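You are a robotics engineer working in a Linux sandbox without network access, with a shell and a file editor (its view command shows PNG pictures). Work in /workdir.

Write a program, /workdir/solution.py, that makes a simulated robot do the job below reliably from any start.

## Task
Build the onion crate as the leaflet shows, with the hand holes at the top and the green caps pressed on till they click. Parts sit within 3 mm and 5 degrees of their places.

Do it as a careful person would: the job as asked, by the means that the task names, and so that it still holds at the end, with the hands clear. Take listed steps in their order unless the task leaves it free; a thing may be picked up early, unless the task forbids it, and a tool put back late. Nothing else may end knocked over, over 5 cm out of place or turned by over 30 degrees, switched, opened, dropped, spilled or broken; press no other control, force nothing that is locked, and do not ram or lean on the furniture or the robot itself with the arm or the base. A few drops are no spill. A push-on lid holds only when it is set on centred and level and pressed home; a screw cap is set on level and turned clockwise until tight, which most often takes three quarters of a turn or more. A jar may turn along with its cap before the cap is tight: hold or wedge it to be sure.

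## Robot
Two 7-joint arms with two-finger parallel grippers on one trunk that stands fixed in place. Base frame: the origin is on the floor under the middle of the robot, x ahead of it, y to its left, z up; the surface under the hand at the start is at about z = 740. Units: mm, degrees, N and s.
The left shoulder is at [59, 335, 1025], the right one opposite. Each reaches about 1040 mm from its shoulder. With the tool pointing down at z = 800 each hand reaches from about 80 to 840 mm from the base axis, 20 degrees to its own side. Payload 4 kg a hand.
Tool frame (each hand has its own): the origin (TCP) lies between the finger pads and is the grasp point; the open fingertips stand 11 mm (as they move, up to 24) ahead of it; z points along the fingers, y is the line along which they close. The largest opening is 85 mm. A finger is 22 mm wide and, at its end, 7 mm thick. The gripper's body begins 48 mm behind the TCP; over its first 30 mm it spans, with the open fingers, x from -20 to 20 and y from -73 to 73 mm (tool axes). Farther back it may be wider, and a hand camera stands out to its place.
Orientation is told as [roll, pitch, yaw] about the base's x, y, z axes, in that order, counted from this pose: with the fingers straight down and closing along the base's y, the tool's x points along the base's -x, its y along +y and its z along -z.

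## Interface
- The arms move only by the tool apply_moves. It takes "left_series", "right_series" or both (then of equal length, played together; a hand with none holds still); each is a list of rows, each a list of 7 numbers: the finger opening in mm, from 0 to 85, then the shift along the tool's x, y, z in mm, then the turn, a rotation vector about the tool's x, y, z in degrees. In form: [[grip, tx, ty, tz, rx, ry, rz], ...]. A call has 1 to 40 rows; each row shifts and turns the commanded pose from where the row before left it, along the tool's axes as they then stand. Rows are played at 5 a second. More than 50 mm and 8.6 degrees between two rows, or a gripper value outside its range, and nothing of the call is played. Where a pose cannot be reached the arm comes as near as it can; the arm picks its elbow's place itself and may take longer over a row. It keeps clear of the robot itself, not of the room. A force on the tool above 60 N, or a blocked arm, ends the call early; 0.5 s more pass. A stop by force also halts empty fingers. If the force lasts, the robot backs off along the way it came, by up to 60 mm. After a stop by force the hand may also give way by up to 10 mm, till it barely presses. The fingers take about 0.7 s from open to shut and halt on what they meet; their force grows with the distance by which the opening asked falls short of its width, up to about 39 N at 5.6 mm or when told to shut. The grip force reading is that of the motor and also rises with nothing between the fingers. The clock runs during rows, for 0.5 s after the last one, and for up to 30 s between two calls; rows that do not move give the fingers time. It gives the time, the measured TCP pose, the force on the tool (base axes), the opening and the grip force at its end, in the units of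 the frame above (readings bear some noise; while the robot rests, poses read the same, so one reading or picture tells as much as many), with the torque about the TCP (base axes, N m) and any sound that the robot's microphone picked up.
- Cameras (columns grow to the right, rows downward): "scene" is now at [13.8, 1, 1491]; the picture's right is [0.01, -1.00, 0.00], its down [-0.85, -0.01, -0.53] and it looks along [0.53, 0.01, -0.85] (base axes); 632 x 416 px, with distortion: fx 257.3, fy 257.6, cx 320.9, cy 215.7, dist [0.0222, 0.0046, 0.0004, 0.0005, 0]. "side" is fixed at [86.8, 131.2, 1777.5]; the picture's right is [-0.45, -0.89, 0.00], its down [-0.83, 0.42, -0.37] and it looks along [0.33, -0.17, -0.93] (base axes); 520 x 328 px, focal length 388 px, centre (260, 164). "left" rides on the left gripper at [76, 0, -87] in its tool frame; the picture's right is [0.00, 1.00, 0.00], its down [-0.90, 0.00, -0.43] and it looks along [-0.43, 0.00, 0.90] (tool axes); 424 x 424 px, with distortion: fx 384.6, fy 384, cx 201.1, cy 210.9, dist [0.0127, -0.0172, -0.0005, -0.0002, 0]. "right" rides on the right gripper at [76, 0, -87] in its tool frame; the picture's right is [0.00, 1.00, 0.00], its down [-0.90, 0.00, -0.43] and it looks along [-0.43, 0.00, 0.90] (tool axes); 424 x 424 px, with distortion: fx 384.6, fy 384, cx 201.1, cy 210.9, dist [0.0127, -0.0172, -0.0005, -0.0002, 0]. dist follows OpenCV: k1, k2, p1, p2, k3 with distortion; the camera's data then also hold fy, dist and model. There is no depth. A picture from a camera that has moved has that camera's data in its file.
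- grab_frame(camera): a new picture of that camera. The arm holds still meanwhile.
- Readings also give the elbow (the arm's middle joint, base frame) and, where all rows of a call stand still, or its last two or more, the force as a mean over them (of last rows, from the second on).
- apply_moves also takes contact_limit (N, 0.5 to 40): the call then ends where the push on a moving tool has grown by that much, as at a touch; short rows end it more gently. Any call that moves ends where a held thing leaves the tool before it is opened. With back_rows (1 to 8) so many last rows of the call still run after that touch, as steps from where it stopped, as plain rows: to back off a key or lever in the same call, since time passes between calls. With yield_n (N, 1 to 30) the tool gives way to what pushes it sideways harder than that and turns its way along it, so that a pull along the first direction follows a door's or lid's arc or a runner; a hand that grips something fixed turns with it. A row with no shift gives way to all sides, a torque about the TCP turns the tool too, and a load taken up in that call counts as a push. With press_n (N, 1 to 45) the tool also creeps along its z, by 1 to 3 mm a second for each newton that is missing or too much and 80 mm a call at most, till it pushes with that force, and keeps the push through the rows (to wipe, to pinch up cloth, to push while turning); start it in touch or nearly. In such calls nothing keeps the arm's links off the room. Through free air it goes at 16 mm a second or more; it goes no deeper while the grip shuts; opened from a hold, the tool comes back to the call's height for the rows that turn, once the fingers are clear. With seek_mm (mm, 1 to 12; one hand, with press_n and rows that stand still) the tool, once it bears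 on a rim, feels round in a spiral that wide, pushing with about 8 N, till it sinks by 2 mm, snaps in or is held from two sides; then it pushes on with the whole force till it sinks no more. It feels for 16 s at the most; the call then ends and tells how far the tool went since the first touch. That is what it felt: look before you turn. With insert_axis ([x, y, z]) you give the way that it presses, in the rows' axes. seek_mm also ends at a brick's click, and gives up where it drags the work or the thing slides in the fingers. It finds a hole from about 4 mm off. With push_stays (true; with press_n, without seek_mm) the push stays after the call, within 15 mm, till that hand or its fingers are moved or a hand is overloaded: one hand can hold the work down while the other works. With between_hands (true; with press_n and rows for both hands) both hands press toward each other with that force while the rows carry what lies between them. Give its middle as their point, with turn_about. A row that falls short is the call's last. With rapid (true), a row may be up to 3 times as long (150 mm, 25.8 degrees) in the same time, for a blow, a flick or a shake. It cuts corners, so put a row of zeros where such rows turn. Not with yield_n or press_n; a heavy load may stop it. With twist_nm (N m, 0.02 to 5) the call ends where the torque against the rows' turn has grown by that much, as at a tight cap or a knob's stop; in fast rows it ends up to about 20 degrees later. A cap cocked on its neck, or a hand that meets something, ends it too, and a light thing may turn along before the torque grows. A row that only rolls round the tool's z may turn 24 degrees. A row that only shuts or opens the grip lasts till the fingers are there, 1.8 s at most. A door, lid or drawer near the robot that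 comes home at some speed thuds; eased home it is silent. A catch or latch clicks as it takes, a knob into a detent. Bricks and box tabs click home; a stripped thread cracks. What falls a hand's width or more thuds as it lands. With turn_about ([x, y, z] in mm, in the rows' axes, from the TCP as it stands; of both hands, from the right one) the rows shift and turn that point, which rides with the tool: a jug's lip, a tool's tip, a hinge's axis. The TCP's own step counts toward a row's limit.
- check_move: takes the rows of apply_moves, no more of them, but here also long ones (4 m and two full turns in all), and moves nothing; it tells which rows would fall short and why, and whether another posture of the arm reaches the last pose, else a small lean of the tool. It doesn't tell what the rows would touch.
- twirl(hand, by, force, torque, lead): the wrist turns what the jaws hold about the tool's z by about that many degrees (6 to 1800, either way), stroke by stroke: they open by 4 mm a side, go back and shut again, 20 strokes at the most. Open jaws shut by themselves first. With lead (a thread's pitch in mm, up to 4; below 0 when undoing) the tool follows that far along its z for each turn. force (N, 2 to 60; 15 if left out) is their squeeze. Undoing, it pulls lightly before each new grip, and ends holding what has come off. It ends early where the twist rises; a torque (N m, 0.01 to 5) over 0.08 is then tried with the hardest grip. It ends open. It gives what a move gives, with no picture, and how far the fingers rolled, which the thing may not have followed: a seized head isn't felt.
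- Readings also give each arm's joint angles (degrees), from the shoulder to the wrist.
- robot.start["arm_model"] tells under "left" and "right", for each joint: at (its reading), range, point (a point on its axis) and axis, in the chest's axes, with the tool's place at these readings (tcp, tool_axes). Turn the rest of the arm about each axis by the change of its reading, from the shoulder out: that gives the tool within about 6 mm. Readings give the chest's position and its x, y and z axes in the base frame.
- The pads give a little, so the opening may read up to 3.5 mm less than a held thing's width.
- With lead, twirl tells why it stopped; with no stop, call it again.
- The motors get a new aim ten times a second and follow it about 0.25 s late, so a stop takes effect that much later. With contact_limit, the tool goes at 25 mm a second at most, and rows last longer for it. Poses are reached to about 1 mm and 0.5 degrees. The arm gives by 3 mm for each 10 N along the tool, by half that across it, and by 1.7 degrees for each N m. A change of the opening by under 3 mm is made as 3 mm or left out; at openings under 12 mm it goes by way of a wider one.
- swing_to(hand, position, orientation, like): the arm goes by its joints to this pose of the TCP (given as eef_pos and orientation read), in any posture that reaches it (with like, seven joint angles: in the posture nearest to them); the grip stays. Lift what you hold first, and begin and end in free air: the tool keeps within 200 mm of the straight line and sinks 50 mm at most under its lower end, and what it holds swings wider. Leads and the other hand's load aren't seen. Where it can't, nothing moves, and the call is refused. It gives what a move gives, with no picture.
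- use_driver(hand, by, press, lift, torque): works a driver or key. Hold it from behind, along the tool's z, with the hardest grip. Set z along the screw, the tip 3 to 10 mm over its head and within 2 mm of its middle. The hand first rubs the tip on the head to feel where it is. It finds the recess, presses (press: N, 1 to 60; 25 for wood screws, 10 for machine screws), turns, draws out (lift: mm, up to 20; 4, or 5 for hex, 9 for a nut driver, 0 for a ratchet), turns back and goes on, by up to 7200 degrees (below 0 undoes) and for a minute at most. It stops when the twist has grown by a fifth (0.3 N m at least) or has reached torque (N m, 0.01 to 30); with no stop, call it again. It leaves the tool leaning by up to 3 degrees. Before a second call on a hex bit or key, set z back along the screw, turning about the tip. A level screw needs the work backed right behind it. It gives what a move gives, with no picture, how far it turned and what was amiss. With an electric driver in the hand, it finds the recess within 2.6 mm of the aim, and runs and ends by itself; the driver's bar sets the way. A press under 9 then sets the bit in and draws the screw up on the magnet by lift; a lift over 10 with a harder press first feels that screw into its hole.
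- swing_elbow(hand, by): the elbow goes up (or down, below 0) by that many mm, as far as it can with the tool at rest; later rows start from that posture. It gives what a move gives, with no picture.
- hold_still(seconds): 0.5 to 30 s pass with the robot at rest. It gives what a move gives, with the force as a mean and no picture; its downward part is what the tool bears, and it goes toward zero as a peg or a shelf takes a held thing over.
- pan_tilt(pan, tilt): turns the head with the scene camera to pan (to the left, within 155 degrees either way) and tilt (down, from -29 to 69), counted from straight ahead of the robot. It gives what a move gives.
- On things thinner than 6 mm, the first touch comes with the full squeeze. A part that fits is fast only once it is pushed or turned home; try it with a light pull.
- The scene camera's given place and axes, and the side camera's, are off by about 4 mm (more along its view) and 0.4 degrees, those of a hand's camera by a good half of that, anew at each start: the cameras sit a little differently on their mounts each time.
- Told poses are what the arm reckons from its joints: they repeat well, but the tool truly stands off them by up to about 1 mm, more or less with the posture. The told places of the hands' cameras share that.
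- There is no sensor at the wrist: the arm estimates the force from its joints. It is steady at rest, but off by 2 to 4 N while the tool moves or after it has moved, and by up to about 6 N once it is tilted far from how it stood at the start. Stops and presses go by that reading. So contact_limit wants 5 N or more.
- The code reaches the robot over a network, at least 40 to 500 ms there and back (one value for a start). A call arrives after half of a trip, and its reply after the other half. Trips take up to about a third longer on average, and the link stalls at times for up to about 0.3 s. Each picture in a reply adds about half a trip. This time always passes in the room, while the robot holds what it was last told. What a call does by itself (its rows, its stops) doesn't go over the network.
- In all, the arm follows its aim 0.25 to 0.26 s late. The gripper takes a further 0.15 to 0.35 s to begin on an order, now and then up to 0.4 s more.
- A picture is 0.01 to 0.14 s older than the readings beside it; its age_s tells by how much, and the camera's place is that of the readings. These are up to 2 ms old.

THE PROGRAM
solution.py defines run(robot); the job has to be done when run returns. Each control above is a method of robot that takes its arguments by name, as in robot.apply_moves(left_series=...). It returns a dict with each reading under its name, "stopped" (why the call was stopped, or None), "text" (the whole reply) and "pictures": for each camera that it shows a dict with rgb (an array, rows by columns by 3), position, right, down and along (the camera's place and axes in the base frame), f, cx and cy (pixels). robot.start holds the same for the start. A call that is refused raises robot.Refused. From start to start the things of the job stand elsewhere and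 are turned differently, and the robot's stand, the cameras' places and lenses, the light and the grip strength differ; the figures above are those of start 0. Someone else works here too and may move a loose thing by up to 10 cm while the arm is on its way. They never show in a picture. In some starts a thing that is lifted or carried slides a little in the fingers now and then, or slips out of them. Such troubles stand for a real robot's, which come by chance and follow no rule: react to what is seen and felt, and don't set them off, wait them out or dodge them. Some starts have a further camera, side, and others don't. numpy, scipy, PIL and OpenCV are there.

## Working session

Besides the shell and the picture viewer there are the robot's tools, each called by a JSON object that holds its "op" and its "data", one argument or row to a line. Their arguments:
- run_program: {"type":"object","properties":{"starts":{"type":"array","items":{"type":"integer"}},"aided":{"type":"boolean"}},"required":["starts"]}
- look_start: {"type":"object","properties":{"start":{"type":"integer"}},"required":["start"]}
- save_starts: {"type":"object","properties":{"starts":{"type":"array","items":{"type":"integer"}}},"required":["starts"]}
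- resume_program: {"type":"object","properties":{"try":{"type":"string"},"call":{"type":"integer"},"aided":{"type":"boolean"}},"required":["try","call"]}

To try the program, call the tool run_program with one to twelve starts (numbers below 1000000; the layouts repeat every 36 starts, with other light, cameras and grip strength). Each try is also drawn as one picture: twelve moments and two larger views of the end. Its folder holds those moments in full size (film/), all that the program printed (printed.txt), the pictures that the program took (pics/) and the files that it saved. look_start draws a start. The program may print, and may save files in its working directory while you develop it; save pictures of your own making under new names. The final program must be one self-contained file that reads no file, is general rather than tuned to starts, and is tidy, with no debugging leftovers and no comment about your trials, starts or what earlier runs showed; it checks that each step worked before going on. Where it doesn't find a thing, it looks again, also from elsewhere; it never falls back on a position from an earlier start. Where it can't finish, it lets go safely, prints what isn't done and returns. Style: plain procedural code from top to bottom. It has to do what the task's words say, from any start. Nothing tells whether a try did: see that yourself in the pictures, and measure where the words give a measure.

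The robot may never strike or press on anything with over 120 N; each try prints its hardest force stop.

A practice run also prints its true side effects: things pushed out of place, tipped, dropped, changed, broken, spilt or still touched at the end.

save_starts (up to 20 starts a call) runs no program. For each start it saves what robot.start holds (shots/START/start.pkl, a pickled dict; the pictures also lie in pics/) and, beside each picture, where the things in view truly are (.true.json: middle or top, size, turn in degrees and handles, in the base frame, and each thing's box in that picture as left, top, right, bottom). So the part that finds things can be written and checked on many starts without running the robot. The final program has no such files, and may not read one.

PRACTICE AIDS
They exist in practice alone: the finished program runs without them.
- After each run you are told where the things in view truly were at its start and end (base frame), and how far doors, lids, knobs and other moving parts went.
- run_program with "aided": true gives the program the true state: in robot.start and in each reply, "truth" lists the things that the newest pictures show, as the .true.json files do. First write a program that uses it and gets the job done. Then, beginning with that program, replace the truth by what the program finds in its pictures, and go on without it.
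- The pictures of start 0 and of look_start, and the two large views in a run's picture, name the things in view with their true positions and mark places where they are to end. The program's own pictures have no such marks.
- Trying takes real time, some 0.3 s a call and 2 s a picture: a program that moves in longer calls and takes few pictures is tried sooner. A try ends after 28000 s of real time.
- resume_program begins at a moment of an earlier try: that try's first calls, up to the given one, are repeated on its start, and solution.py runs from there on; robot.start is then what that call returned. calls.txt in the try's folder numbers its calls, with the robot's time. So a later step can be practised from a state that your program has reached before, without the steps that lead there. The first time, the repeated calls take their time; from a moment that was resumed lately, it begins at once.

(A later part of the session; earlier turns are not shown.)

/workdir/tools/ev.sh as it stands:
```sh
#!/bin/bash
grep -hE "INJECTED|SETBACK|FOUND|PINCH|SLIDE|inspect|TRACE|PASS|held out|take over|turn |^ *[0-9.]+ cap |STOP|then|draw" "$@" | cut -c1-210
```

```bash
cd /workdir && cp -r src src_v5 && for d in runs/024_*; do echo == $d; tools/ev.sh $d/log.txt; done
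```

```text
== runs/024_start75
 315.6 then 0.45 16.05 [-0.05 -0.06 15.9   0.12  0.14  0.13]
 363.7 then 0.98 92.91 [ 0.3  -0.35 92.85  0.23 -0.03  0.26]
 413.5 then 1.35 92.8 [-1.22  0.51 92.25  0.11  0.32 -0.04]
 459.9 then 0.31 59.65 [-0.24  0.1  59.47  0.18 -0.1   0.04]
 504.8 then 0.55 59.29 [-0.17 -0.15 59.2  -0.17  0.05 -0.22]
 553.2 then 1.03 24.81 [-0.61  0.54 24.41  0.25  0.22 -0.16]
 599.8 then 0.46 25.35 [-0.14  0.15 25.27 -0.02 -0.04  0.15]
 722.5 cap [ 403.01 -347.27  758.58] tilt 0.0 [0. 0. 1.] 0.77
 785.7 cap [ 332.04 -281.46  758.54] tilt 0.0 [ 0. -0.  1.] 0.78
 928.8 cap [ 338.74 -139.92  757.99] tilt 0.0 [0. 0. 1.] 0.83
 990.1 cap [388.97 -15.39 753.11] tilt 110.25 [ 0.47 -0.81 -0.35] 0.68
 990.1 turn left 10.78 (1.8, 4) leans [-14.5  -24.48] [ 0.  61.9] to [ 454.74 -274.97  769.42] [ 0.41 -0.    0.91]
1056.6 cap [ 453.45 -277.5   776.36] tilt 0.0 [0. 0. 1.] 0.73
1096.8 SETBACK the cap cannot be put in as it sits in the fingers 
1143.1 cap [ 454.67 -279.81  776.85] tilt 0.0 [-0. -0.  1.] 0.64
1213.2 inspect [('s', 0.79, 54), ('s', 0.8, 151), ('s', 0.72, 239), ('s', 0.79, 115), ('s', 0.84, 132), ('s', 0.88, 66), ('r', 0.93, 765), ('r', 0.86, 773), ('p', 0.67, 176), ('p', 0.84, 212), ('p', 0.65, 127),
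== runs/024_start76
 340.5 then 1.31 92.96 [-0.27 -0.64 92.49  0.24  0.27  0.31]
 389.9 then 0.91 93.69 [ 0.3   0.51 92.85  0.28  0.48 -0.21]
 436.6 then 1.2 58.33 [ 1.08 -0.18 58.32 -0.13  0.   -0.19]
 479.3 then 0.47 58.22 [-0.17  0.04 57.65  0.11 -0.33  0.15]
 530.6 then 0.73 25.14 [ 0.47  0.49 24.77  0.14 -0.21 -0.03]
 574.5 then 0.97 25.09 [-0.83  0.21 25.05 -0.13  0.02 -0.12]
 685.6 cap [ 449.94 -366.97  758.49] tilt 0.0 [ 0. -0.  1.] 0.83
 719.9 then 0.73 8.83 [ 0.49  0.55  8.83 -0.08 -0.12  0.15]
 760.1 cap [ 331.39 -308.31  759.21] tilt 0.0 [0. 0. 1.] 0.69
 825.0 cap [ 344.04 -229.97  758.55] tilt 0.0 [0. 0. 1.] 0.81
 854.9 then 0.16 7.94 [-0.16  0.03  7.94 -0.01  0.54 -0.05]
 893.8 cap [ 294.25 -198.12  759.23] tilt 0.0 [-0. -0.  1.] 0.59
 964.7 inspect [('s', 0.63, 41), ('s', 0.81, 157), ('s', 0.69, 141), ('s', 0.85, 206), ('s', 0.69, 207), ('s', 0.89, 59), ('r', 0.87, 614), ('r', 0.9, 665), ('p', 0.59, 141), ('p', 0.81, 156), ('p', 0.89, 120),
== runs/024_start77
 353.7 then 0.37 92.93 [ 0.27  0.21 92.72 -0.09 -0.12  0.02]
 397.9 then 0.8 92.38 [ 0.12  0.77 91.97  0.21  0.23 -0.01]
 439.9 then 0.27 59.17 [-0.2  -0.15 58.79 -0.12  0.22  0.02]
 480.6 then 0.53 59.45 [ 0.04 -0.31 58.96  0.25 -0.28  0.03]
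 522.7 then 1.0 25.05 [ 0.45 -0.49 24.77 -0.02  0.16  0.21]
 563.6 then 0.48 24.72 [-0.4  -0.07 24.34  0.03  0.22 -0.11]
 679.9 cap [ 290.27 -333.06  758.45] tilt 0.0 [0. 0. 1.] 0.79
 737.1 cap [ 275.53 -254.22  758.35] tilt 0.0 [ 0. -0.  1.] 0.85
 766.5 then 1.38 8.3 [ 1.33 -0.39  8.3  -0.08 -0.28 -0.15]
 806.8 cap [ 293.67 -186.02  758.59] tilt 0.0 [0. 0. 1.] 0.8
 867.2 cap [ 283.88 -123.3   758.27] tilt 0.0 [0. 0. 1.] 0.81
 936.5 inspect [('s', 0.82, 61), ('s', 0.75, 132), ('s', 0.66, 124), ('s', 0.75, 249), ('s', 0.82, 153), ('s', 0.26, 47), ('r', 0.9, 714), ('r', 0.81, 858), ('p', 0.82, 185), ('p', 0.65, 193), ('p', 0.8, 177), 
== runs/024_start79
 448.0 then 0.46 92.9 [ 0.12 -0.19 92.64 -0.14 -0.15 -0.14]
 502.7 then 0.62 93.16 [-0.57  0.05 92.75  0.1   0.23  0.1 ]
 556.1 then 0.67 59.27 [-0.49 -0.1  59.15  0.31 -0.06  0.07]
 612.5 then 0.89 59.12 [ 0.56 -0.54 58.96 -0.61  0.07 -0.08]
 672.5 then 1.18 25.54 [ 1.14  0.26 24.73  0.21 -0.47 -0.01]
 728.6 then 0.83 25.29 [ 0.37  0.14 24.78  0.41  0.28 -0.3 ]
 762.1    STOP stopped in row 3 (left hand): the held thing left the tool; the commanded pose is now the measured one
 762.1 SETBACK the rail slipped from the fingers 
 801.7 FOUND rail [580.2  284.26 760.72] on board [-295.52   77.48   -2.28   -0.16   -2.84  172.21] None
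 937.8 cap [ 346.79 -493.5   750.76] tilt 180.0 [-0. -0. -1.] 0.76
 937.8 turn right 3.79 (1.9, 2) leans [-0. 30.] [ -0. -44.] to [ 454.66 -364.45  782.22] [ 0.48 -0.83 -0.28]
 994.8 cap [ 459.29 -371.05  777.22] tilt 116.35 [ 0.39 -0.81 -0.44] 0.8
 994.8 turn right 7.96 (1.4, 0) leans [ -0. -55.] [ 0.   49.35] to [ 461.28 -248.1   769.59] [-0.1   0.18  0.98]
1049.0 cap [ 341.82 -340.36  759.04] tilt 0.0 [0. 0. 1.] 0.89
1147.7 cap [ 461.06 -247.51  776.81] tilt 0.0 [0. 0. 1.] 0.83
1252.2 cap [ 292.52 -229.21  752.44] tilt 134.26 [-0.08 -0.71 -0.7 ] 0.81
1252.2 turn right 2.6 (1.3, 0) leans [ -0. -10.] [ -0.   -38.26] to [ 454.66 -364.45  782.53] [ 0.48 -0.83 -0.28]
1310.8 cap [ 459.52 -372.94  777.01] tilt 115.31 [ 0.38 -0.82 -0.43] 0.78
1310.8 turn right 7.79 (1.4, 0) leans [ -0. -55.] [ 0.   48.31] to [ 461.28 -248.1   769.49] [-0.1   0.18  0.98]
1366.0 cap [ 460.6  -247.3   776.44] tilt 0.0 [0. 0. 1.] 0.91
1475.3 cap [ 402.8  -205.82  759.02] tilt 0.0 [0. 0. 1.] 0.82
1576.3 inspect [('s', 0.67, 51), ('s', 0.85, 161), ('s', 0.79, 150), ('s', 0.78, 235), ('s', 0.73, 154), ('s', 0.87, 56), ('r', 0.93, 687), ('p', 0.9, 118), ('p', 0.88, 149), ('p', 0.67, 153), ('p', 0.67, 130),
== runs/024_start81
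 346.2 then 0.94 93.43 [-0.04 -0.43 92.81  0.01 -0.36 -0.27]
 395.1 then 0.53 93.51 [ 0.24  0.28 92.98  0.07  0.31 -0.05]
 441.6 then 0.9 58.83 [-0.27 -0.52 58.5   0.18  0.18  0.15]
 490.0 then 0.56 59.23 [-0.46 -0.01 58.87  0.14  0.2  -0.17]
 532.1 then 0.75 24.69 [ 0.56 -0.25 24.21 -0.   -0.28  0.14]
 574.3 then 0.85 24.68 [ 0.63 -0.17 24.46 -0.09 -0.12 -0.23]
 690.3 cap [ 344.76 -295.11  758.82] tilt 0.0 [-0.  0.  1.] 0.91
 780.7 cap [ 341.7  -244.22  758.98] tilt 0.0 [-0.  0.  1.] 0.9
 868.5 cap [335.4  -95.35 758.4 ] tilt 0.0 [0. 0. 1.] 0.88
 952.2 cap [291.22 -49.37 757.98] tilt 0.0 [0. 0. 1.] 0.7
 989.6    STOP stopped in row 7 (right hand): the held thing left the tool; the commanded pose is now the measured one
 989.6 SETBACK the cap slipped from the fingers 
1028.0 cap [ 388.14 -294.42  761.31] tilt 0.0 [0. 0. 1.] 0.77
1045.2 cap [ 388.37 -295.41  759.43] tilt 112.97 [-0.91 -0.13 -0.39] 0.7
1045.2 turn right 5.05 (1.5, 4) leans [11.31 -9.87] [  8.03 -16.1 ] to [405.06 -86.56 781.17] [ 0.48 -0.83 -0.28]
1101.2 cap [410.18 -97.1  778.35] tilt 116.31 [ 0.43 -0.79 -0.44] 0.68
1101.2 turn right 7.98 (1.6, 0) leans [-0. 50.] [  0.   -54.31] to [ 410.54 -226.52  769.85] [0.   0.21 0.98]
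1129.0    STOP stopped in row 5 (right hand): the held thing left the tool; the commanded pose is now the measured one
1129.0 SETBACK the cap slipped from the fingers 
1193.2 cap [ 392.35 -325.69  753.65] tilt 180.0 [-0. -0. -1.] 0.54
1193.2 turn right 3.77 (1.3, 0) leans [-0. 35.] [ -0. -39.] to [ 405.04 -150.56  781.79] [ 0.48 -0.83 -0.28]
1242.5 cap [ 412.09 -160.16  777.96] tilt 111.29 [ 0.36 -0.86 -0.36] 0.75
1242.5 turn right 7.11 (1.3, 0) leans [ -0. -55.] [ 0.   44.29] to [411.78 -98.2  769.07] [-0.1   0.18  0.98]
1288.2 cap [411.66 -98.49 776.61] tilt 0.0 [ 0. -0.  1.] 0.87
1376.7 inspect [('s', 0.9, 52), ('s', 0.87, 164), ('s', 0.58, 126), ('s', 0.68, 209), ('s', 0.67, 186), ('s', 0.32, 59), ('r', 0.74, 688), ('r', 0.87, 765), ('p', 0.8, 146), ('p', 0.71, 148), ('p', 0.59, 133), 
== runs/024_start82
 107.7 draw 112.84 [-60.   0.   0.] 59.8
 125.4 drawn [2.5, -0.6, 1.3] [0.3, -0.16, -0.43]
 183.9 draw 74.93 [-20.  10.   0.] 52.6
 200.4 drawn [3.3, -3.1, 7.4] [-0.21, -0.32, 0.03]
 265.3 draw 62.91 [-10.   0.   0.] 54.23
 311.1 draw 63.14 [-10.   0.   0.] 54.46
 347.0 draw 63.85 [-20.   0.   0.] 46.52
 366.8 drawn [3.2, 1.1, 2.5] [0.01, -0.34, -0.23]
 427.1 draw 55.69 [-10.   0.   0.] 47.09
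 467.4 then 0.87 92.34 [-0.85  0.05 92.32 -0.12  0.01 -0.06]
 479.7 draw 58.17 [-20.   0.   0.] 40.97
 500.7 drawn [5.0, -0.4, 0.7] [0.25, -0.12, -0.15]
 549.9 then 0.85 92.84 [-0.54  0.42 92.71  0.01 -0.08 -0.12]
 562.9 draw 51.49 [-10.   0.   0.] 42.97
 595.0 then 0.48 58.87 [ 0.37 -0.14 58.68  0.07 -0.11 -0.09]
 606.2 draw 52.17 [0. 0. 0.] 52.17
 637.3 then 0.8 58.79 [-0.12  0.46 58.76  0.22  0.01  0.19]
 648.6 draw 51.25 [0. 0. 0.] 51.25
 682.0 then 1.71 24.82 [ 0.57  0.69 24.49  0.08 -0.19 -0.53]
 694.4 draw 52.39 [0. 0. 0.] 52.39
 729.4 then 1.2 25.34 [ 0.96  0.25 24.55  0.03 -0.46  0.27]
 741.8 draw 51.44 [0. 0. 0.] 51.44
 780.4 draw 52.27 [0. 0. 0.] 52.27
 821.6 draw 51.38 [-10.   0.   0.] 42.86
 843.9 cap [ 428.48 -373.51  759.1 ] tilt 0.0 [ 0. -0.  1.] 0.67
 891.1 draw 50.75 [0. 0. 0.] 50.75
 912.3 cap [ 495.38 -350.04  758.71] tilt 0.0 [0. 0. 1.] 0.72
 955.8 draw 50.55 [0. 0. 0.] 50.55
 976.3 cap [ 434.32 -274.94  758.94] tilt 0.0 [ 0. -0.  1.] 0.77
1016.1 draw 49.78 [0. 0. 0.] 49.78
1039.4 cap [ 509.4  -173.63  760.55] tilt 0.0 [-0. -0.  1.] 0.63
1105.9 inspect [('s', 0.75, 115), ('s', 0.46, 187), ('s', 0.56, 147), ('s', 0.84, 273), ('s', 0.62, 178), ('s', 0.75, 56), ('r', 0.89, 841), ('r', 0.87, 554), ('p', 0.63, 111), ('p', 0.75, 117), ('p', 0.48, 138
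== runs/024_start84
 368.9 then 0.69 93.29 [-0.3  -0.11 93.14 -0.18  0.08  0.29]
 414.8 then 0.77 93.0 [ 0.61 -0.21 92.91 -0.15  0.04 -0.14]
 455.1 then 1.3 59.83 [-0.56  1.06 58.83  0.09  0.58 -0.06]
 499.7 then 0.81 59.09 [ 0.77 -0.   58.87 -0.04 -0.13 -0.13]
 540.6 then 0.99 25.33 [-0.08  0.51 25.25 -0.   -0.05  0.27]
 584.6 then 0.64 24.52 [-0.44  0.22 23.99 -0.18  0.3   0.14]
 691.2 cap [ 358.81 -360.31  752.97] tilt 0.0 [ 0. -0.  1.] 0.7
 751.6 cap [ 326.18 -289.92  758.99] tilt 0.0 [0. 0. 1.] 0.79
 819.3 cap [ 361.73 -163.02  759.23] tilt 0.0 [0. 0. 1.] 0.77
 886.8 cap [334.61 -92.96 758.88] tilt 0.0 [0. 0. 1.] 0.73
 956.4 inspect [('s', 0.78, 93), ('s', 0.72, 220), ('s', 0.71, 238), ('s', 0.58, 238), ('s', 0.46, 264), ('s', 0.25, 118), ('r', 0.91, 868), ('r', 0.91, 938), ('p', 0.81, 171), ('p', 0.81, 130), ('p', 0.77, 198
== runs/024_start87
 381.7 then 0.82 93.22 [-0.54 -0.27 92.93  0.23  0.16 -0.16]
 436.6 then 0.58 93.11 [-0.31  0.35 93.02 -0.15  0.05 -0.04]
 477.3 then 0.64 59.56 [ 0.34 -0.25 59.36  0.02 -0.12 -0.16]
 523.7 then 0.7 59.44 [-0.21 -0.55 59.21 -0.13 -0.13 -0.07]
 569.1 then 0.61 24.77 [ 0.04  0.39 24.43 -0.01 -0.2  -0.13]
 601.7    STOP stopped in row 4 (left hand): the held thing left the tool; the commanded pose is now the measured one
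 601.7 SETBACK the slat slipped from the fingers 
 637.3 FOUND slat [525.76 270.   760.21] on board [-290.2     5.92   -7.42   55.51    0.03   -0.07] None
 637.3 PINCH left 0.32 (3.9, np.float64(3.0)) 31.57 [-2.08 13.57 26.32] (np.float64(269.9248460475036), array([  0., -10.])) [439.37 255.91 750.68]
 661.0    STOP stopped in row 16 (left hand): the held thing left the tool; the commanded pose is now the measured one
 661.0 SETBACK the slat slipped from the fingers 
 691.4 FOUND slat [451.11 288.54 751.7 ] on board [-324.84  -89.81   -6.45  -78.22   51.74  -52.23] None
 704.9 PASS right 2.06 (1.3, 0) [ 32.31 -23.69  17.  ] 27 taker 0.2 (4.2, 0) [-15.     0.    27.92] [ 0. -0.]
 727.6 held out [-0.33 -0.36 -0.53  0.02  0.29  1.17] 0.87 109 26.9
 735.6 take over [ 0.35  0.11  1.36 -0.3   0.2  -1.31] 0.92 213
 787.2 then 0.5 25.0 [-0.4  -0.26 24.86 -0.09  0.08 -0.02]
 900.2 cap [ 598.05 -470.17  752.59] tilt 0.0 [0. 0. 1.] 0.82
 963.6 cap [ 405.14 -352.74  758.4 ] tilt 0.0 [0. 0. 1.] 0.86
1031.3 cap [ 415.   -284.09  758.56] tilt 0.0 [0. 0. 1.] 0.95
1057.3    STOP stopped in row 14 (right hand): the held thing left the tool; the commanded pose is now the measured one
1057.3 SETBACK the cap slipped from the fingers 
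1097.5 cap [ 507.48 -253.11  758.87] tilt 0.0 [-0.  0.  1.] 0.82
1173.1 cap [430.42  50.87 755.71] tilt 126.85 [-0.26  0.76 -0.6 ] 0.59
1194.2 cap [431.8   49.44 752.06] tilt 131.74 [-0.16  0.73 -0.67] 0.46
1194.2 SLIDE left cap [-77.94 -45.     0.  ] -2.5 [ 4.51  0.   36.51] (np.float64(0.0), array([  0., -15.]))
1264.7 cap [420.75  42.96 750.94] tilt 110.69 [ 0.23  0.91 -0.35] 0.52
1264.7 turn right 6.12 (1.8, 6) leans [-14.54  -9.79] [-11.34 -13.32] to [ 459.88 -359.65  784.34] [ 0.48 -0.83 -0.28]
1327.8 cap [ 466.84 -369.68  777.57] tilt 109.09 [ 0.39 -0.86 -0.33] 0.73
1327.8 turn right 6.85 (1.3, 0) leans [  0. -55.] [ 0.   42.09] to [ 465.4  -371.61  768.81] [0.   0.21 0.98]
1374.0 cap [ 466.33 -371.98  776.71] tilt 0.0 [0. 0. 1.] 0.91
1440.7 inspect [('s', 0.83, 75), ('s', 0.83, 115), ('s', 0.72, 136), ('s', 0.73, 210), ('s', 0.42, 234), ('r', 0.92, 675), ('r', 0.89, 624), ('p', 0.79, 151), ('p', 0.47, 131), ('p', 0.57, 121), ('p', 0.79, 119
== runs/024_start89
 357.1 then 0.7 93.03 [-0.5   0.16 92.92 -0.2  -0.05 -0.1 ]
 401.9 then 1.17 92.97 [ 0.47 -0.38 92.8   0.48 -0.08  0.24]
 442.6 then 0.8 55.02 [ 0.77  0.11 54.77  0.28 -0.13  0.07]
 489.1 then 0.68 59.05 [ 0.29  0.4  58.93 -0.13  0.06  0.07]
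 526.7 then 0.83 25.33 [ 0.78 -0.09 24.7   0.21 -0.36  0.1 ]
 563.5 then 0.64 25.28 [ 0.32  0.31 24.71  0.02 -0.33  0.14]
 671.3 cap [ 407.24 -327.55  751.18] tilt 0.0 [0. 0. 1.] 0.71
 704.3 then 0.88 9.43 [ 0.13  0.87  9.43  0.28 -0.32 -0.04]
 741.5 cap [ 293.38 -197.7   758.67] tilt 0.0 [ 0. -0.  1.] 0.79
 798.5 cap [ 361.9  -142.04  759.05] tilt 0.0 [0. 0. 1.] 0.83
 890.7 cap [479.75 -35.88 758.44] tilt 0.0 [ 0. -0.  1.] 0.67
 963.4 inspect [('s', 0.95, 58), ('s', 0.86, 139), ('s', 0.62, 150), ('s', 0.84, 199), ('s', 0.84, 207), ('s', 0.36, 31), ('r', 0.93, 685), ('r', 0.93, 785), ('p', 0.84, 149), ('p', 0.66, 167), ('p', 0.85, 176)
== runs/024_start90
 474.4 then 0.67 93.15 [-0.21  0.62 93.01  0.17  0.07  0.01]
 531.5 then 1.06 92.74 [ 0.5   0.32 92.32 -0.1  -0.24 -0.35]
 592.0 then 0.92 59.15 [-0.86 -0.07 59.06  0.05 -0.05 -0.08]
 647.6 then 0.65 59.02 [ 0.57 -0.26 58.78  0.15 -0.13  0.03]
 708.5 then 0.47 25.24 [ 0.28  0.18 24.88  0.18 -0.2  -0.11]
 770.5 then 0.7 25.37 [-0.03  0.14 24.9   0.1  -0.27  0.32]
 924.9 cap [ 481.57 -425.26  751.02] tilt 0.0 [-0.  0.  1.] 0.85
1031.7 cap [ 403.99 -295.04  758.94] tilt 0.0 [0. 0. 1.] 0.84
1110.5 cap [ 338.08 -220.22  758.74] tilt 0.0 [ 0. -0.  1.] 0.8
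1186.0 cap [ 507.42 -201.24  758.7 ] tilt 0.0 [0. 0. 1.] 0.98
1201.0 SETBACK the cap is not where it was 
1241.4 cap [ 583.23 -185.07  758.78] tilt 0.0 [0. 0. 1.] 0.92
1262.4 cap [ 583.24 -185.16  758.91] tilt 0.0 [0. 0. 1.] 0.86
1372.2 inspect [('s', 0.87, 115), ('s', 0.76, 217), ('s', 0.87, 137), ('s', 0.84, 262), ('s', 0.87, 195), ('s', 0.9, 60), ('r', 0.75, 816), ('r', 0.82, 730), ('p', 0.74, 153), ('p', 0.62, 119), ('p', 0.73, 175)
== runs/024_start91
 392.8 then 0.51 92.38 [ 0.28  0.06 92.33  0.04  0.03 -0.21]
 443.3 then 0.68 92.57 [ 0.1  -0.55 92.55 -0.04 -0.01  0.07]
 497.6 then 1.41 58.61 [-1.14 -0.44 58.44  0.1   0.1   0.22]
 549.5 then 0.63 59.47 [-0.33 -0.45 58.93 -0.35  0.31 -0.04]
 603.4 then 0.82 25.2 [-0.69  0.04 24.7   0.08  0.29  0.22]
 661.5 then 0.92 25.48 [-0.77  0.09 25.06  0.09  0.24 -0.23]
 786.7 cap [ 297.23 -440.79  758.12] tilt 0.0 [0. 0. 1.] 0.75
 856.9 cap [ 280.4  -340.92  758.25] tilt 0.0 [0. 0. 1.] 0.93
 931.7 cap [ 307.13 -249.8   758.72] tilt 0.0 [0. 0. 1.] 0.92
1005.9 cap [ 232.34 -223.9   758.29] tilt 0.0 [-0.  0.  1.] 0.89
1082.7 inspect [('s', 0.74, 104), ('s', 0.88, 227), ('s', 0.8, 177), ('s', 0.76, 257), ('s', 0.59, 210), ('s', 0.83, 66), ('r', 0.89, 670), ('r', 0.91, 703), ('p', 0.78, 143), ('p', 0.66, 141), ('p', 0.69, 140)
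== runs/024_start95
 392.0 then 0.56 92.45 [ 0.07 -0.27 92.25 -0.53  0.1  -0.17]
 448.4 then 0.48 92.89 [ 0.39  0.17 92.68  0.22  0.12 -0.06]
 495.4 then 0.54 59.33 [-0.16 -0.1  58.76 -0.44 -0.31  0.14]
 546.4 then 0.65 58.62 [-0.63 -0.11 58.57 -0.29 -0.02 -0.  ]
 596.2 then 0.54 24.54 [ 0.33  0.23 24.51 -0.14  0.01  0.06]
 644.6 then 0.58 25.44 [-0.4   0.02 25.04  0.19  0.22 -0.23]
 764.8 cap [ 399.49 -544.6   752.5 ] tilt 86.94 [0.96 0.28 0.05] 0.9
 764.8 turn right 4.3 (1.2, 0) leans [  0. -40.] [ 0.   34.94] to [ 411.35 -361.57  767.01] [0.   0.21 0.98]
 813.1 cap [ 360.55 -429.86  758.95] tilt 0.0 [0. 0. 1.] 0.77
 884.0 cap [ 410.58 -362.77  776.88] tilt 0.0 [0. 0. 1.] 0.75
 953.0 cap [ 291.7  -331.8   758.19] tilt 0.0 [ 0. -0.  1.] 0.83
1029.7 cap [ 455.79 -283.43  758.95] tilt 0.0 [0. 0. 1.] 0.76
1102.3 inspect [('s', 0.85, 66), ('s', 0.8, 124), ('s', 0.66, 117), ('s', 0.75, 220), ('s', 0.53, 181), ('s', 0.81, 54), ('r', 0.87, 671), ('r', 0.95, 862), ('p', 0.7, 123), ('p', 0.48, 128), ('p', 0.86, 146), 
```

View /workdir/runs/024_start81/film.png

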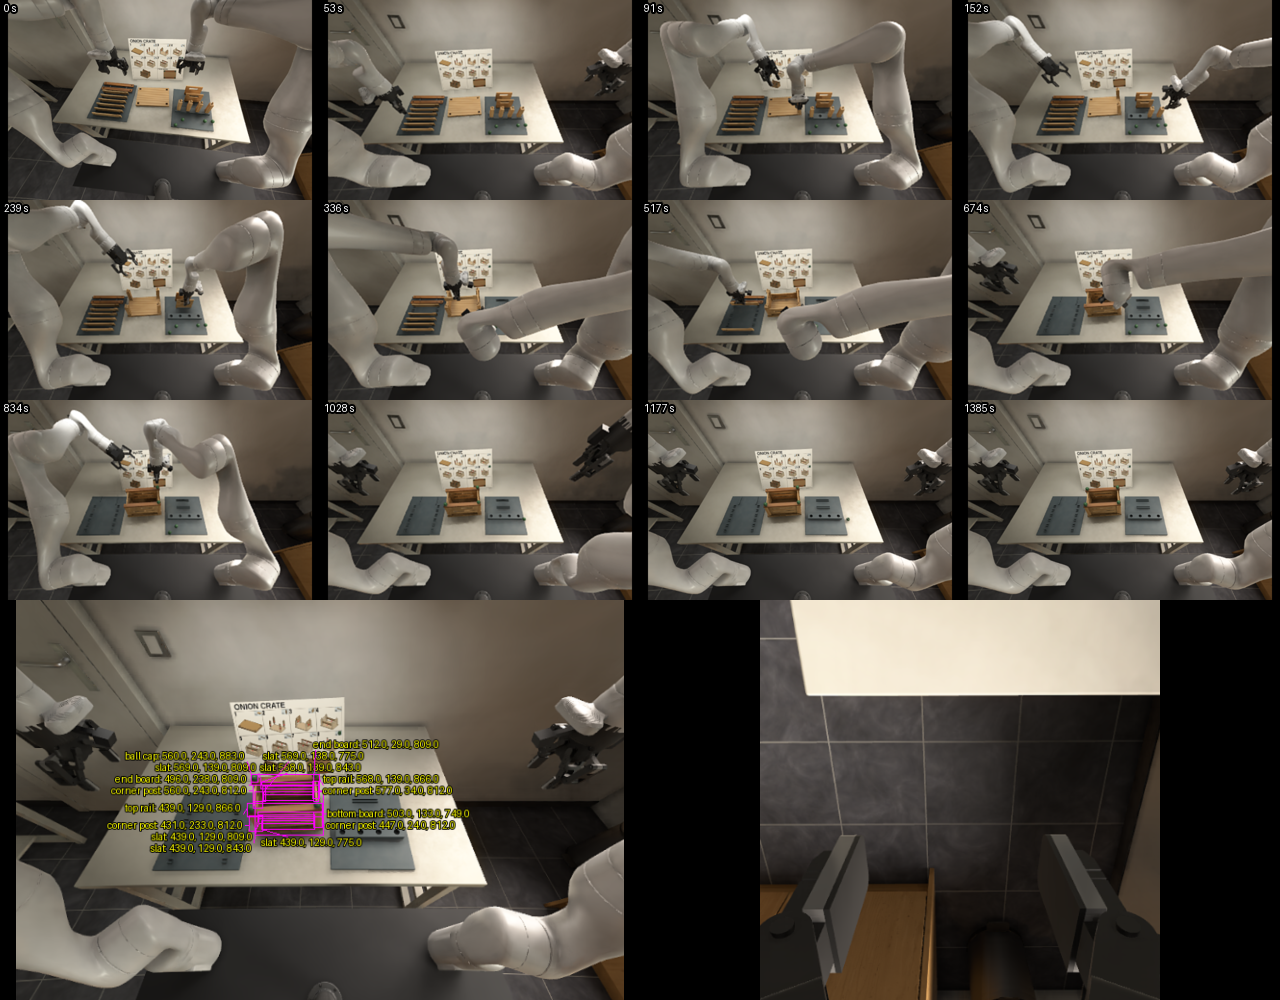

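```bash
cd /workdir && awk '$1>1050 && $1<1200' runs/024_start75/log.txt | cut -c1-220; echo; awk '$1>1000' runs/024_start91/log.txt | cut -c1-220 | head -50; grep -h inspect runs/024_*/log.txt
```

```text
1051.5    view right 135 2 -5
1056.6    view right 45 4 -108
1056.6    green [-5.   -2.5  -3.43] 3.24
1056.6    hole 0.02 [-0.81 -0.15  0.57]
1056.6    outline 0.65
1056.6 cap [ 453.45 -277.5   776.36] tilt 0.0 [0. 0. 1.] 0.73
1056.6 WAY right cap 0.81 room (1.4, 0) grasp [ 1.39 -5.19 27.56] [-0. 20.] rolls 115 -3
1072.7 take cap [ 0.14  0.22 -0.    0.    0.    0.  ] found 0.86 40 lag [-0.    0.44 -0.32] None
1078.7 gripped True 24.0 [1.3, -0.2, 1.4]
1078.7    in fingers [-0.59  0.12 -0.16  0.13 -0.25 -0.06] 0.82
1085.9   crate [-0.08 -0.39  0.1 ] 0.9 1 194 [-1.55  0.37 -0.04]
1085.9   held [-0.25 -0.17  1.55 -0.    0.    0.  ] f 0.76 50 None
1085.9   off [ 0.6   0.65 33.66 -0.18 -0.23  0.09] 0.88
1096.8 board [ 1.45 -0.83  0.   -0.    0.    0.17] 0.67 0.0 [544.62  75.65 758.    -0.    -0.   -87.54]
1096.8 SETBACK the cap cannot be put in as it sits in the fingers 
1111.2   push 157.43 7 stopped [   0.6   -1.5 -151.6] [-0.1, 1.1, 2.5]
1121.8 board [-0.29  0.28  0.    0.   -0.   -0.07] 0.7 0.0 [544.88  75.95 758.    -0.    -0.   -87.61]
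1129.8    view right 315 4 88
1134.3    view right 225 4 23
1138.7    view right 135 4 -34
1143.1    view right 45 4 -107
1143.1    green [ 0.   -2.5   0.14] 3.26
1143.1    hole 0.04 [ 0.97 -0.22  0.03]
1143.1    outline 0.64
1143.1 cap [ 454.67 -279.81  776.85] tilt 0.0 [-0. -0.  1.] 0.64
1143.1 WAY right cap 0.79 room (1.5, 0) grasp [ 3.8  -3.8  27.56] [ 0. 20.] rolls 134 -3
1160.8 take cap [-0.47  0.39 -0.   -0.   -0.    0.  ] found 0.9 39 lag [-1.21 -0.35 -0.39] None
1166.8 gripped True 23.2 [1.3, -0.4, 3.2]
1166.8    in fingers [-0.14  0.09  0.21 -0.07  0.02 -0.01] 0.82
1174.0   crate [-0.9   0.55 -0.17] 0.9 1 196 [-1.35  0.37 -0.2 ]
1174.0   held [-0.03  0.2   0.82  0.    0.   -0.  ] f 0.64 47 None
1174.0   off [ 1.15 -1.48 33.94  0.01 -0.17  0.47] 1.88
1178.2   crate [ 0.11 -0.06 -0.01] 0.9 1 185 [-1.12  0.35 -0.29]
1178.2   held [ 0.03 -0.18 -1.17  0.   -0.    0.  ] f 0.8 44 None
1178.2   off [-0.4  -0.05 -1.69 -0.06  0.26  0.01] 0.41
1181.5   push 15.94 7 - [  0.8   0.4 -12.7] [2.5, -0.6, 4.6]
1181.5 down short 0.91
1184.7    NEW heard snap
1184.7   push 22.4 28 - [ 3.1  3.1 -1.8] [-1.2, -2.0, 22.8]

1001.5    view right 225 2 5
1005.9    view right 315 11 38
1005.9    green [-2.5  0.   0. ] 3.22
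1005.9    hole 0.2 [-0.09  0.25  0.96]
1005.9    outline 0.61
1005.9 cap [ 232.34 -223.9   758.29] tilt 0.0 [-0.  0.  1.] 0.89
1005.9 WAY right cap 0.78 room (2.3, 2) grasp [ 4.66  2.69 29.56] [ -0. -20.] rolls -24 -95
1019.7 take cap [-0.04 -0.44 -0.   -0.    0.   -0.  ] found 0.93 33 lag [-0.53  0.43  0.58] None
1026.5 gripped True 23.5 [1.0, -1.6, 0.3]
1026.5    in fingers [ 0.97 -0.12 -0.43  0.11 -0.03  0.05] 0.92
1033.7   crate [-0.21  0.59 -0.29] 0.76 3 158 [ 0.29 -0.49  0.53]
1033.7   held [-0.02 -0.14  0.57 -0.    0.   -0.  ] f 0.46 52 None
1033.7   off [-0.78 -0.45 31.99 -0.27 -0.14  0.25] 0.9
1039.5   crate [ 0.2  -0.18 -0.07] 0.76 3 171 [ 0.46 -0.69  0.57]
1039.5   held [ 0.01 -0.07 -0.42 -0.   -0.   -0.  ] f 0.61 51 None
1039.5   off [ 0.3  -0.11 -0.65  0.24 -0.11 -0.15] 0.33
1044.7   push 16.98 7 - [  0.    1.3 -14.5] [-0.8, -0.6, 2.7]
1044.7 down short 0.15
1048.1   push 22.4 28 - [ 1.3  1.2 -3.2] [-4.5, -3.7, 29.7]
1054.0   push 30.4 38 stopped [ 0.4 -0.2 -0.1] [-0.5, -2.6, 2.3]
1057.1    NEW heard snap
1068.5    view right 45 4 -98
1073.4    view right 135 7 -9
1077.9    view right 225 6 -3
1082.7    view right 315 4 70
1082.7 inspect [('s', 0.74, 104), ('s', 0.88, 227), ('s', 0.8, 177), ('s', 0.76, 257), ('s', 0.59, 210), ('s', 0.83, 66), ('r', 0.89, 670), ('r', 0.91, 703), ('p', 0.78, 143), ('p', 0.66, 141), ('p', 0.69, 140), ('p', 0.
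1091.5    home right [-26.3, 10.8, 4.0, 88.1, -0.9, 81.2, 120.3]
1213.2 inspect [('s', 0.79, 54), ('s', 0.8, 151), ('s', 0.72, 239), ('s', 0.79, 115), ('s', 0.84, 132), ('s', 0.88, 66), ('r', 0.93, 765), ('r', 0.86, 773), ('p', 0.67, 176), ('p', 0.84, 212), ('p', 0.65, 127), ('p', 0.77, 183), ('e', 0.94, 551), ('e', 0.89, 448)]
 964.7 inspect [('s', 0.63, 41), ('s', 0.81, 157), ('s', 0.69, 141), ('s', 0.85, 206), ('s', 0.69, 207), ('s', 0.89, 59), ('r', 0.87, 614), ('r', 0.9, 665), ('p', 0.59, 141), ('p', 0.81, 156), ('p', 0.89, 120), ('p', 0.63, 137), ('e', 0.93, 419), ('e', 0.98, 404)]
 936.5 inspect [('s', 0.82, 61), ('s', 0.75, 132), ('s', 0.66, 124), ('s', 0.75, 249), ('s', 0.82, 153), ('s', 0.26, 47), ('r', 0.9, 714), ('r', 0.81, 858), ('p', 0.82, 185), ('p', 0.65, 193), ('p', 0.8, 177), ('p', 0.68, 113), ('e', 0.9, 445), ('e', 0.89, 447)]
1576.3 inspect [('s', 0.67, 51), ('s', 0.85, 161), ('s', 0.79, 150), ('s', 0.78, 235), ('s', 0.73, 154), ('s', 0.87, 56), ('r', 0.93, 687), ('p', 0.9, 118), ('p', 0.88, 149), ('p', 0.67, 153), ('p', 0.67, 130), ('e', 0.93, 440), ('e', 0.97, 467), ('r', 0.85, 868)]
1376.7 inspect [('s', 0.9, 52), ('s', 0.87, 164), ('s', 0.58, 126), ('s', 0.68, 209), ('s', 0.67, 186), ('s', 0.32, 59), ('r', 0.74, 688), ('r', 0.87, 765), ('p', 0.8, 146), ('p', 0.71, 148), ('p', 0.59, 133), ('p', 0.74, 152), ('e', 0.93, 435), ('e', 0.98, 446)]
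1105.9 inspect [('s', 0.75, 115), ('s', 0.46, 187), ('s', 0.56, 147), ('s', 0.84, 273), ('s', 0.62, 178), ('s', 0.75, 56), ('r', 0.89, 841), ('r', 0.87, 554), ('p', 0.63, 111), ('p', 0.75, 117), ('p', 0.48, 138), ('p', 0.67, 110), ('e', 0.79, 459), ('e', 0.67, 420)]
 956.4 inspect [('s', 0.78, 93), ('s', 0.72, 220), ('s', 0.71, 238), ('s', 0.58, 238), ('s', 0.46, 264), ('s', 0.25, 118), ('r', 0.91, 868), ('r', 0.91, 938), ('p', 0.81, 171), ('p', 0.81, 130), ('p', 0.77, 198), ('p', 0.69, 138), ('e', 0.97, 407), ('e', 0.93, 424)]
1440.7 inspect [('s', 0.83, 75), ('s', 0.83, 115), ('s', 0.72, 136), ('s', 0.73, 210), ('s', 0.42, 234), ('r', 0.92, 675), ('r', 0.89, 624), ('p', 0.79, 151), ('p', 0.47, 131), ('p', 0.57, 121), ('p', 0.79, 119), ('e', 0.86, 410), ('e', 0.91, 430), ('s', 0.84, 54)]
 963.4 inspect [('s', 0.95, 58), ('s', 0.86, 139), ('s', 0.62, 150), ('s', 0.84, 199), ('s', 0.84, 207), ('s', 0.36, 31), ('r', 0.93, 685), ('r', 0.93, 785), ('p', 0.84, 149), ('p', 0.66, 167), ('p', 0.85, 176), ('p', 0.75, 133), ('e', 0.95, 477), ('e', 0.93, 441)]
1372.2 inspect [('s', 0.87, 115), ('s', 0.76, 217), ('s', 0.87, 137), ('s', 0.84, 262), ('s', 0.87, 195), ('s', 0.9, 60), ('r', 0.75, 816), ('r', 0.82, 730), ('p', 0.74, 153), ('p', 0.62, 119), ('p', 0.73, 175), ('p', 0.78, 198), ('e', 0.98, 487), ('e', 0.94, 381)]
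1082.7 inspect [('s', 0.74, 104), ('s', 0.88, 227), ('s', 0.8, 177), ('s', 0.76, 257), ('s', 0.59, 210), ('s', 0.83, 66), ('r', 0.89, 670), ('r', 0.91, 703), ('p', 0.78, 143), ('p', 0.66, 141), ('p', 0.69, 140), ('p', 0.79, 149), ('e', 0.97, 376), ('e', 0.99, 380)]
1102.3 inspect [('s', 0.85, 66), ('s', 0.8, 124), ('s', 0.66, 117), ('s', 0.75, 220), ('s', 0.53, 181), ('s', 0.81, 54), ('r', 0.87, 671), ('r', 0.95, 862), ('p', 0.7, 123), ('p', 0.48, 128), ('p', 0.86, 146), ('p', 0.85, 113), ('e', 0.97, 506), ('e', 0.93, 460)]
```

View /workdir/runs/024_start82/film.png

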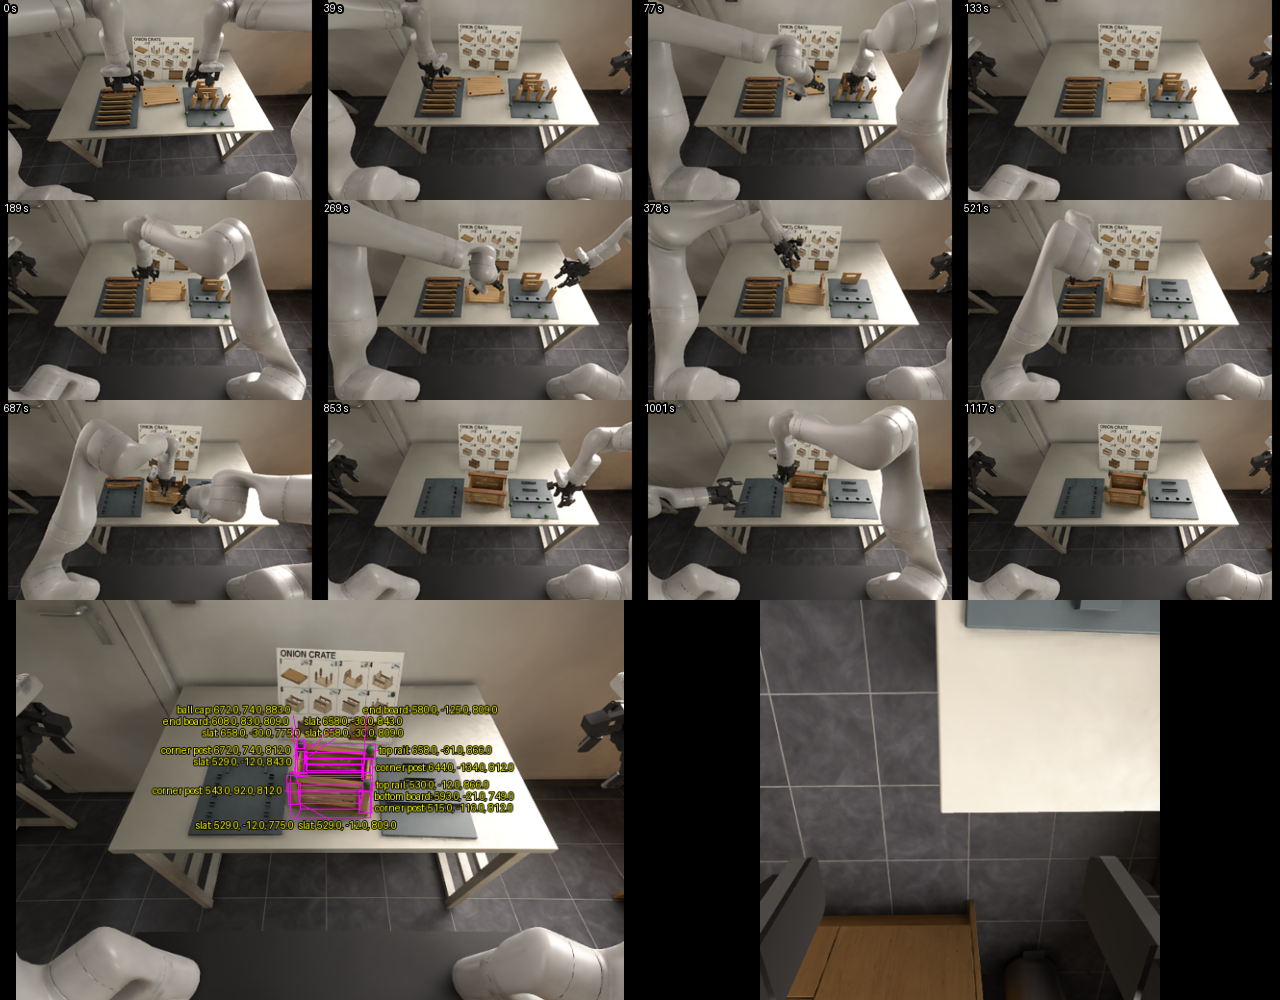

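```bash
cd /workdir && for d in runs/01[4-9]_* runs/02*; do if grep -qE "drop of cap|cap slipped" $d/log.txt 2>/dev/null; then echo "== $d: $(tail -1 $d/printed.txt | cut -c1-100)"; grep -hE "drop of cap|cap slipped|^ *[0-9.]+ cap |SLIDE.*cap|no cap" $d/log.txt | cut -c1-150 | grep -A3 -E "drop of cap|cap slipped" | grep -v "^--"; fi; done | head -150
```

```text
== runs/014_start5: failed cap
1168.4 SETBACK the cap slipped from the fingers
1208.0 cap [ 524.51 -208.36  759.78] tilt 85.21 0.76
1273.8 cap [ 511.57 -274.48  759.5 ] tilt 113.08 0.72
1339.5 cap [ 513.56 -225.28  759.79] tilt 102.33 0.68
== runs/018_start0: The crate is built.
1438.7 INJECTED drop of cap [598.4, 133.5, 896.7] on board [-103.44   62.99  138.7 ] None
1502.6 cap [ 379.06 -129.59  758.46] tilt 0.0 [-0. -0.  1.] 0.72
== runs/018_start7: Not done: 1 x cap
1654.1 INJECTED drop of cap [436.0, -385.7, 949.4] on board [ 356.43 -127.98  191.4 ] thud, thud, thud
1714.1 cap [ 342.84 -340.77  758.59] tilt 0.0 [ 0. -0.  1.] 0.74
1780.2 cap [ 293.73 -229.84  752.07] tilt 133.98 [-0.08 -0.71 -0.69] 0.79
1822.5 cap [ 458.26 -368.28  778.29] tilt 82.86 [ 0.52 -0.85  0.12] 0.67
== runs/020_start35: The crate is built.
1372.2 SETBACK the cap slipped from the fingers
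1419.2 cap [ 524.51 -114.77  760.38] tilt 130.03 [ 0.76 -0.06 -0.64] 0.75
1464.4 cap [ 555.43 -209.96  777.82] tilt 92.17 [ 0.46 -0.89 -0.04] 0.79
1509.5 cap [ 559.03 -215.72  776.25] tilt 0.0 [-0.  0.  1.] 0.77
== runs/022_start64: The crate is built.
 986.1 INJECTED drop of cap [493.7, -182.5, 946.9] on board [214.95 -78.42 188.9 ] thud
 991.2 SETBACK the cap slipped from the fingers 
1032.0 cap [ 472.6  -302.79  758.49] tilt 0.0 [0. 0. 1.] 0.78
1105.1 cap [ 434.85 -230.01  758.27] tilt 0.0 [0. 0. 1.] 0.78
1230.0 cap [ 433.12 -135.43  757.91] tilt 0.0 [0. 0. 1.] 0.77
== runs/023_start14: Not done: slat
1770.0 INJECTED drop of cap [455.5, -78.0, 947.0] on board [-75.45 -64.29 189.  ] thud
1775.1 SETBACK the cap slipped from the fingers 
1821.4 cap [ 373.02 -249.92  759.02] tilt 0.0 [0. 0. 1.] 0.92
1891.7 cap [ 502.83 -160.95  759.1 ] tilt 0.0 [ 0. -0.  1.] 0.71
2007.8 cap [ 465.02 -108.89  753.61] tilt 92.91 [ 0.11  0.99 -0.05] 0.49
== runs/023_start2: Not done: 1 x cap
1783.3 INJECTED drop of cap [431.5, -358.2, 912.3] on board [350.91 -97.54 154.3 ] thud
1786.5 SETBACK the cap slipped from the fingers 
1822.7 cap [ 382.95 -363.2   759.52] tilt 106.65 [ 0.94  0.17 -0.29] 0.86
1863.9 cap [ 509.9  -382.2   776.53] tilt 0.0 [0. 0. 1.] 0.82
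1938.9 cap [ 549.75 -197.68  758.2 ] tilt 0.0 [ 0. -0.  1.] 0.71
2052.7 INJECTED drop of cap [523.0, -30.6, 947.6] on board [ 18.94 -29.12 189.6 ] thud
2057.9 SETBACK the cap slipped from the fingers 
2094.2 cap [ 552.45 -317.2   759.12] tilt 0.0 [ 0. -0.  1.] 0.93
2216.0 cap [504.11 -91.88 770.  ] tilt 61.31 [-0.13  0.87  0.48] 0.88
2216.0 SETBACK no cap could be taken as it lay 
== runs/023_start8: The crate is built.
1985.6 INJECTED drop of cap [560.5, -44.5, 948.6] on board [  11.12 -105.12  190.6 ] thud
1990.5 SETBACK the cap slipped from the fingers 
2026.4 cap [547.43 -58.88 753.02] tilt 0.0 [ 0. -0.  1.] 0.87
2115.2 cap [ 495.88 -133.69  758.94] tilt 0.0 [-0.  0.  1.] 0.88
2138.0 INJECTED drop of cap [533.1, -37.5, 948.2] on board [-12.64 -90.74 190.2 ] thud
2142.4 SETBACK the cap slipped from the fingers 
2203.3 cap [473.96 -61.19 752.17] tilt 100.12 [ 0.98 -0.07 -0.18] 0.67
2203.3 SLIDE right cap [90.  0.  0.] -2.5 [ 1.14 -1.98 36.8 ] (np.float64(119.99999999999999), array([  0., -30.]))
2274.1 cap [484.75 -63.55 752.63] tilt 133.84 [ 0.72 -0.08 -0.69] 0.59
2355.4 INJECTED drop of cap [485.9, -113.5, 957.6] on board [ -82.54 -147.4   199.6 ] thud
2359.0 SETBACK the cap slipped from the fingers 
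2392.4 cap [ 511.   -125.1   762.39] tilt 129.02 [ 0.18  0.76 -0.63] 0.71
2438.9 cap [ 443.08 -216.2   777.72] tilt 93.31 [ 0.6  -0.8  -0.06] 0.67
2481.6 cap [ 443.6  -161.89  776.89] tilt 0.0 [-0.  0.  1.] 0.75
== runs/024_start81: The crate is built.
 989.6 SETBACK the cap slipped from the fingers 
1028.0 cap [ 388.14 -294.42  761.31] tilt 0.0 [0. 0. 1.] 0.77
1045.2 cap [ 388.37 -295.41  759.43] tilt 112.97 [-0.91 -0.13 -0.39] 0.7
1101.2 cap [410.18 -97.1  778.35] tilt 116.31 [ 0.43 -0.79 -0.44] 0.68
1129.0 SETBACK the cap slipped from the fingers 
1193.2 cap [ 392.35 -325.69  753.65] tilt 180.0 [-0. -0. -1.] 0.54
1242.5 cap [ 412.09 -160.16  777.96] tilt 111.29 [ 0.36 -0.86 -0.36] 0.75
1288.2 cap [411.66 -98.49 776.61] tilt 0.0 [ 0. -0.  1.] 0.87
== runs/024_start87: The crate is built.
1057.3 SETBACK the cap slipped from the fingers 
1097.5 cap [ 507.48 -253.11  758.87] tilt 0.0 [-0.  0.  1.] 0.82
1173.1 cap [430.42  50.87 755.71] tilt 126.85 [-0.26  0.76 -0.6 ] 0.59
1194.2 cap [431.8   49.44 752.06] tilt 131.74 [-0.16  0.73 -0.67] 0.46
```

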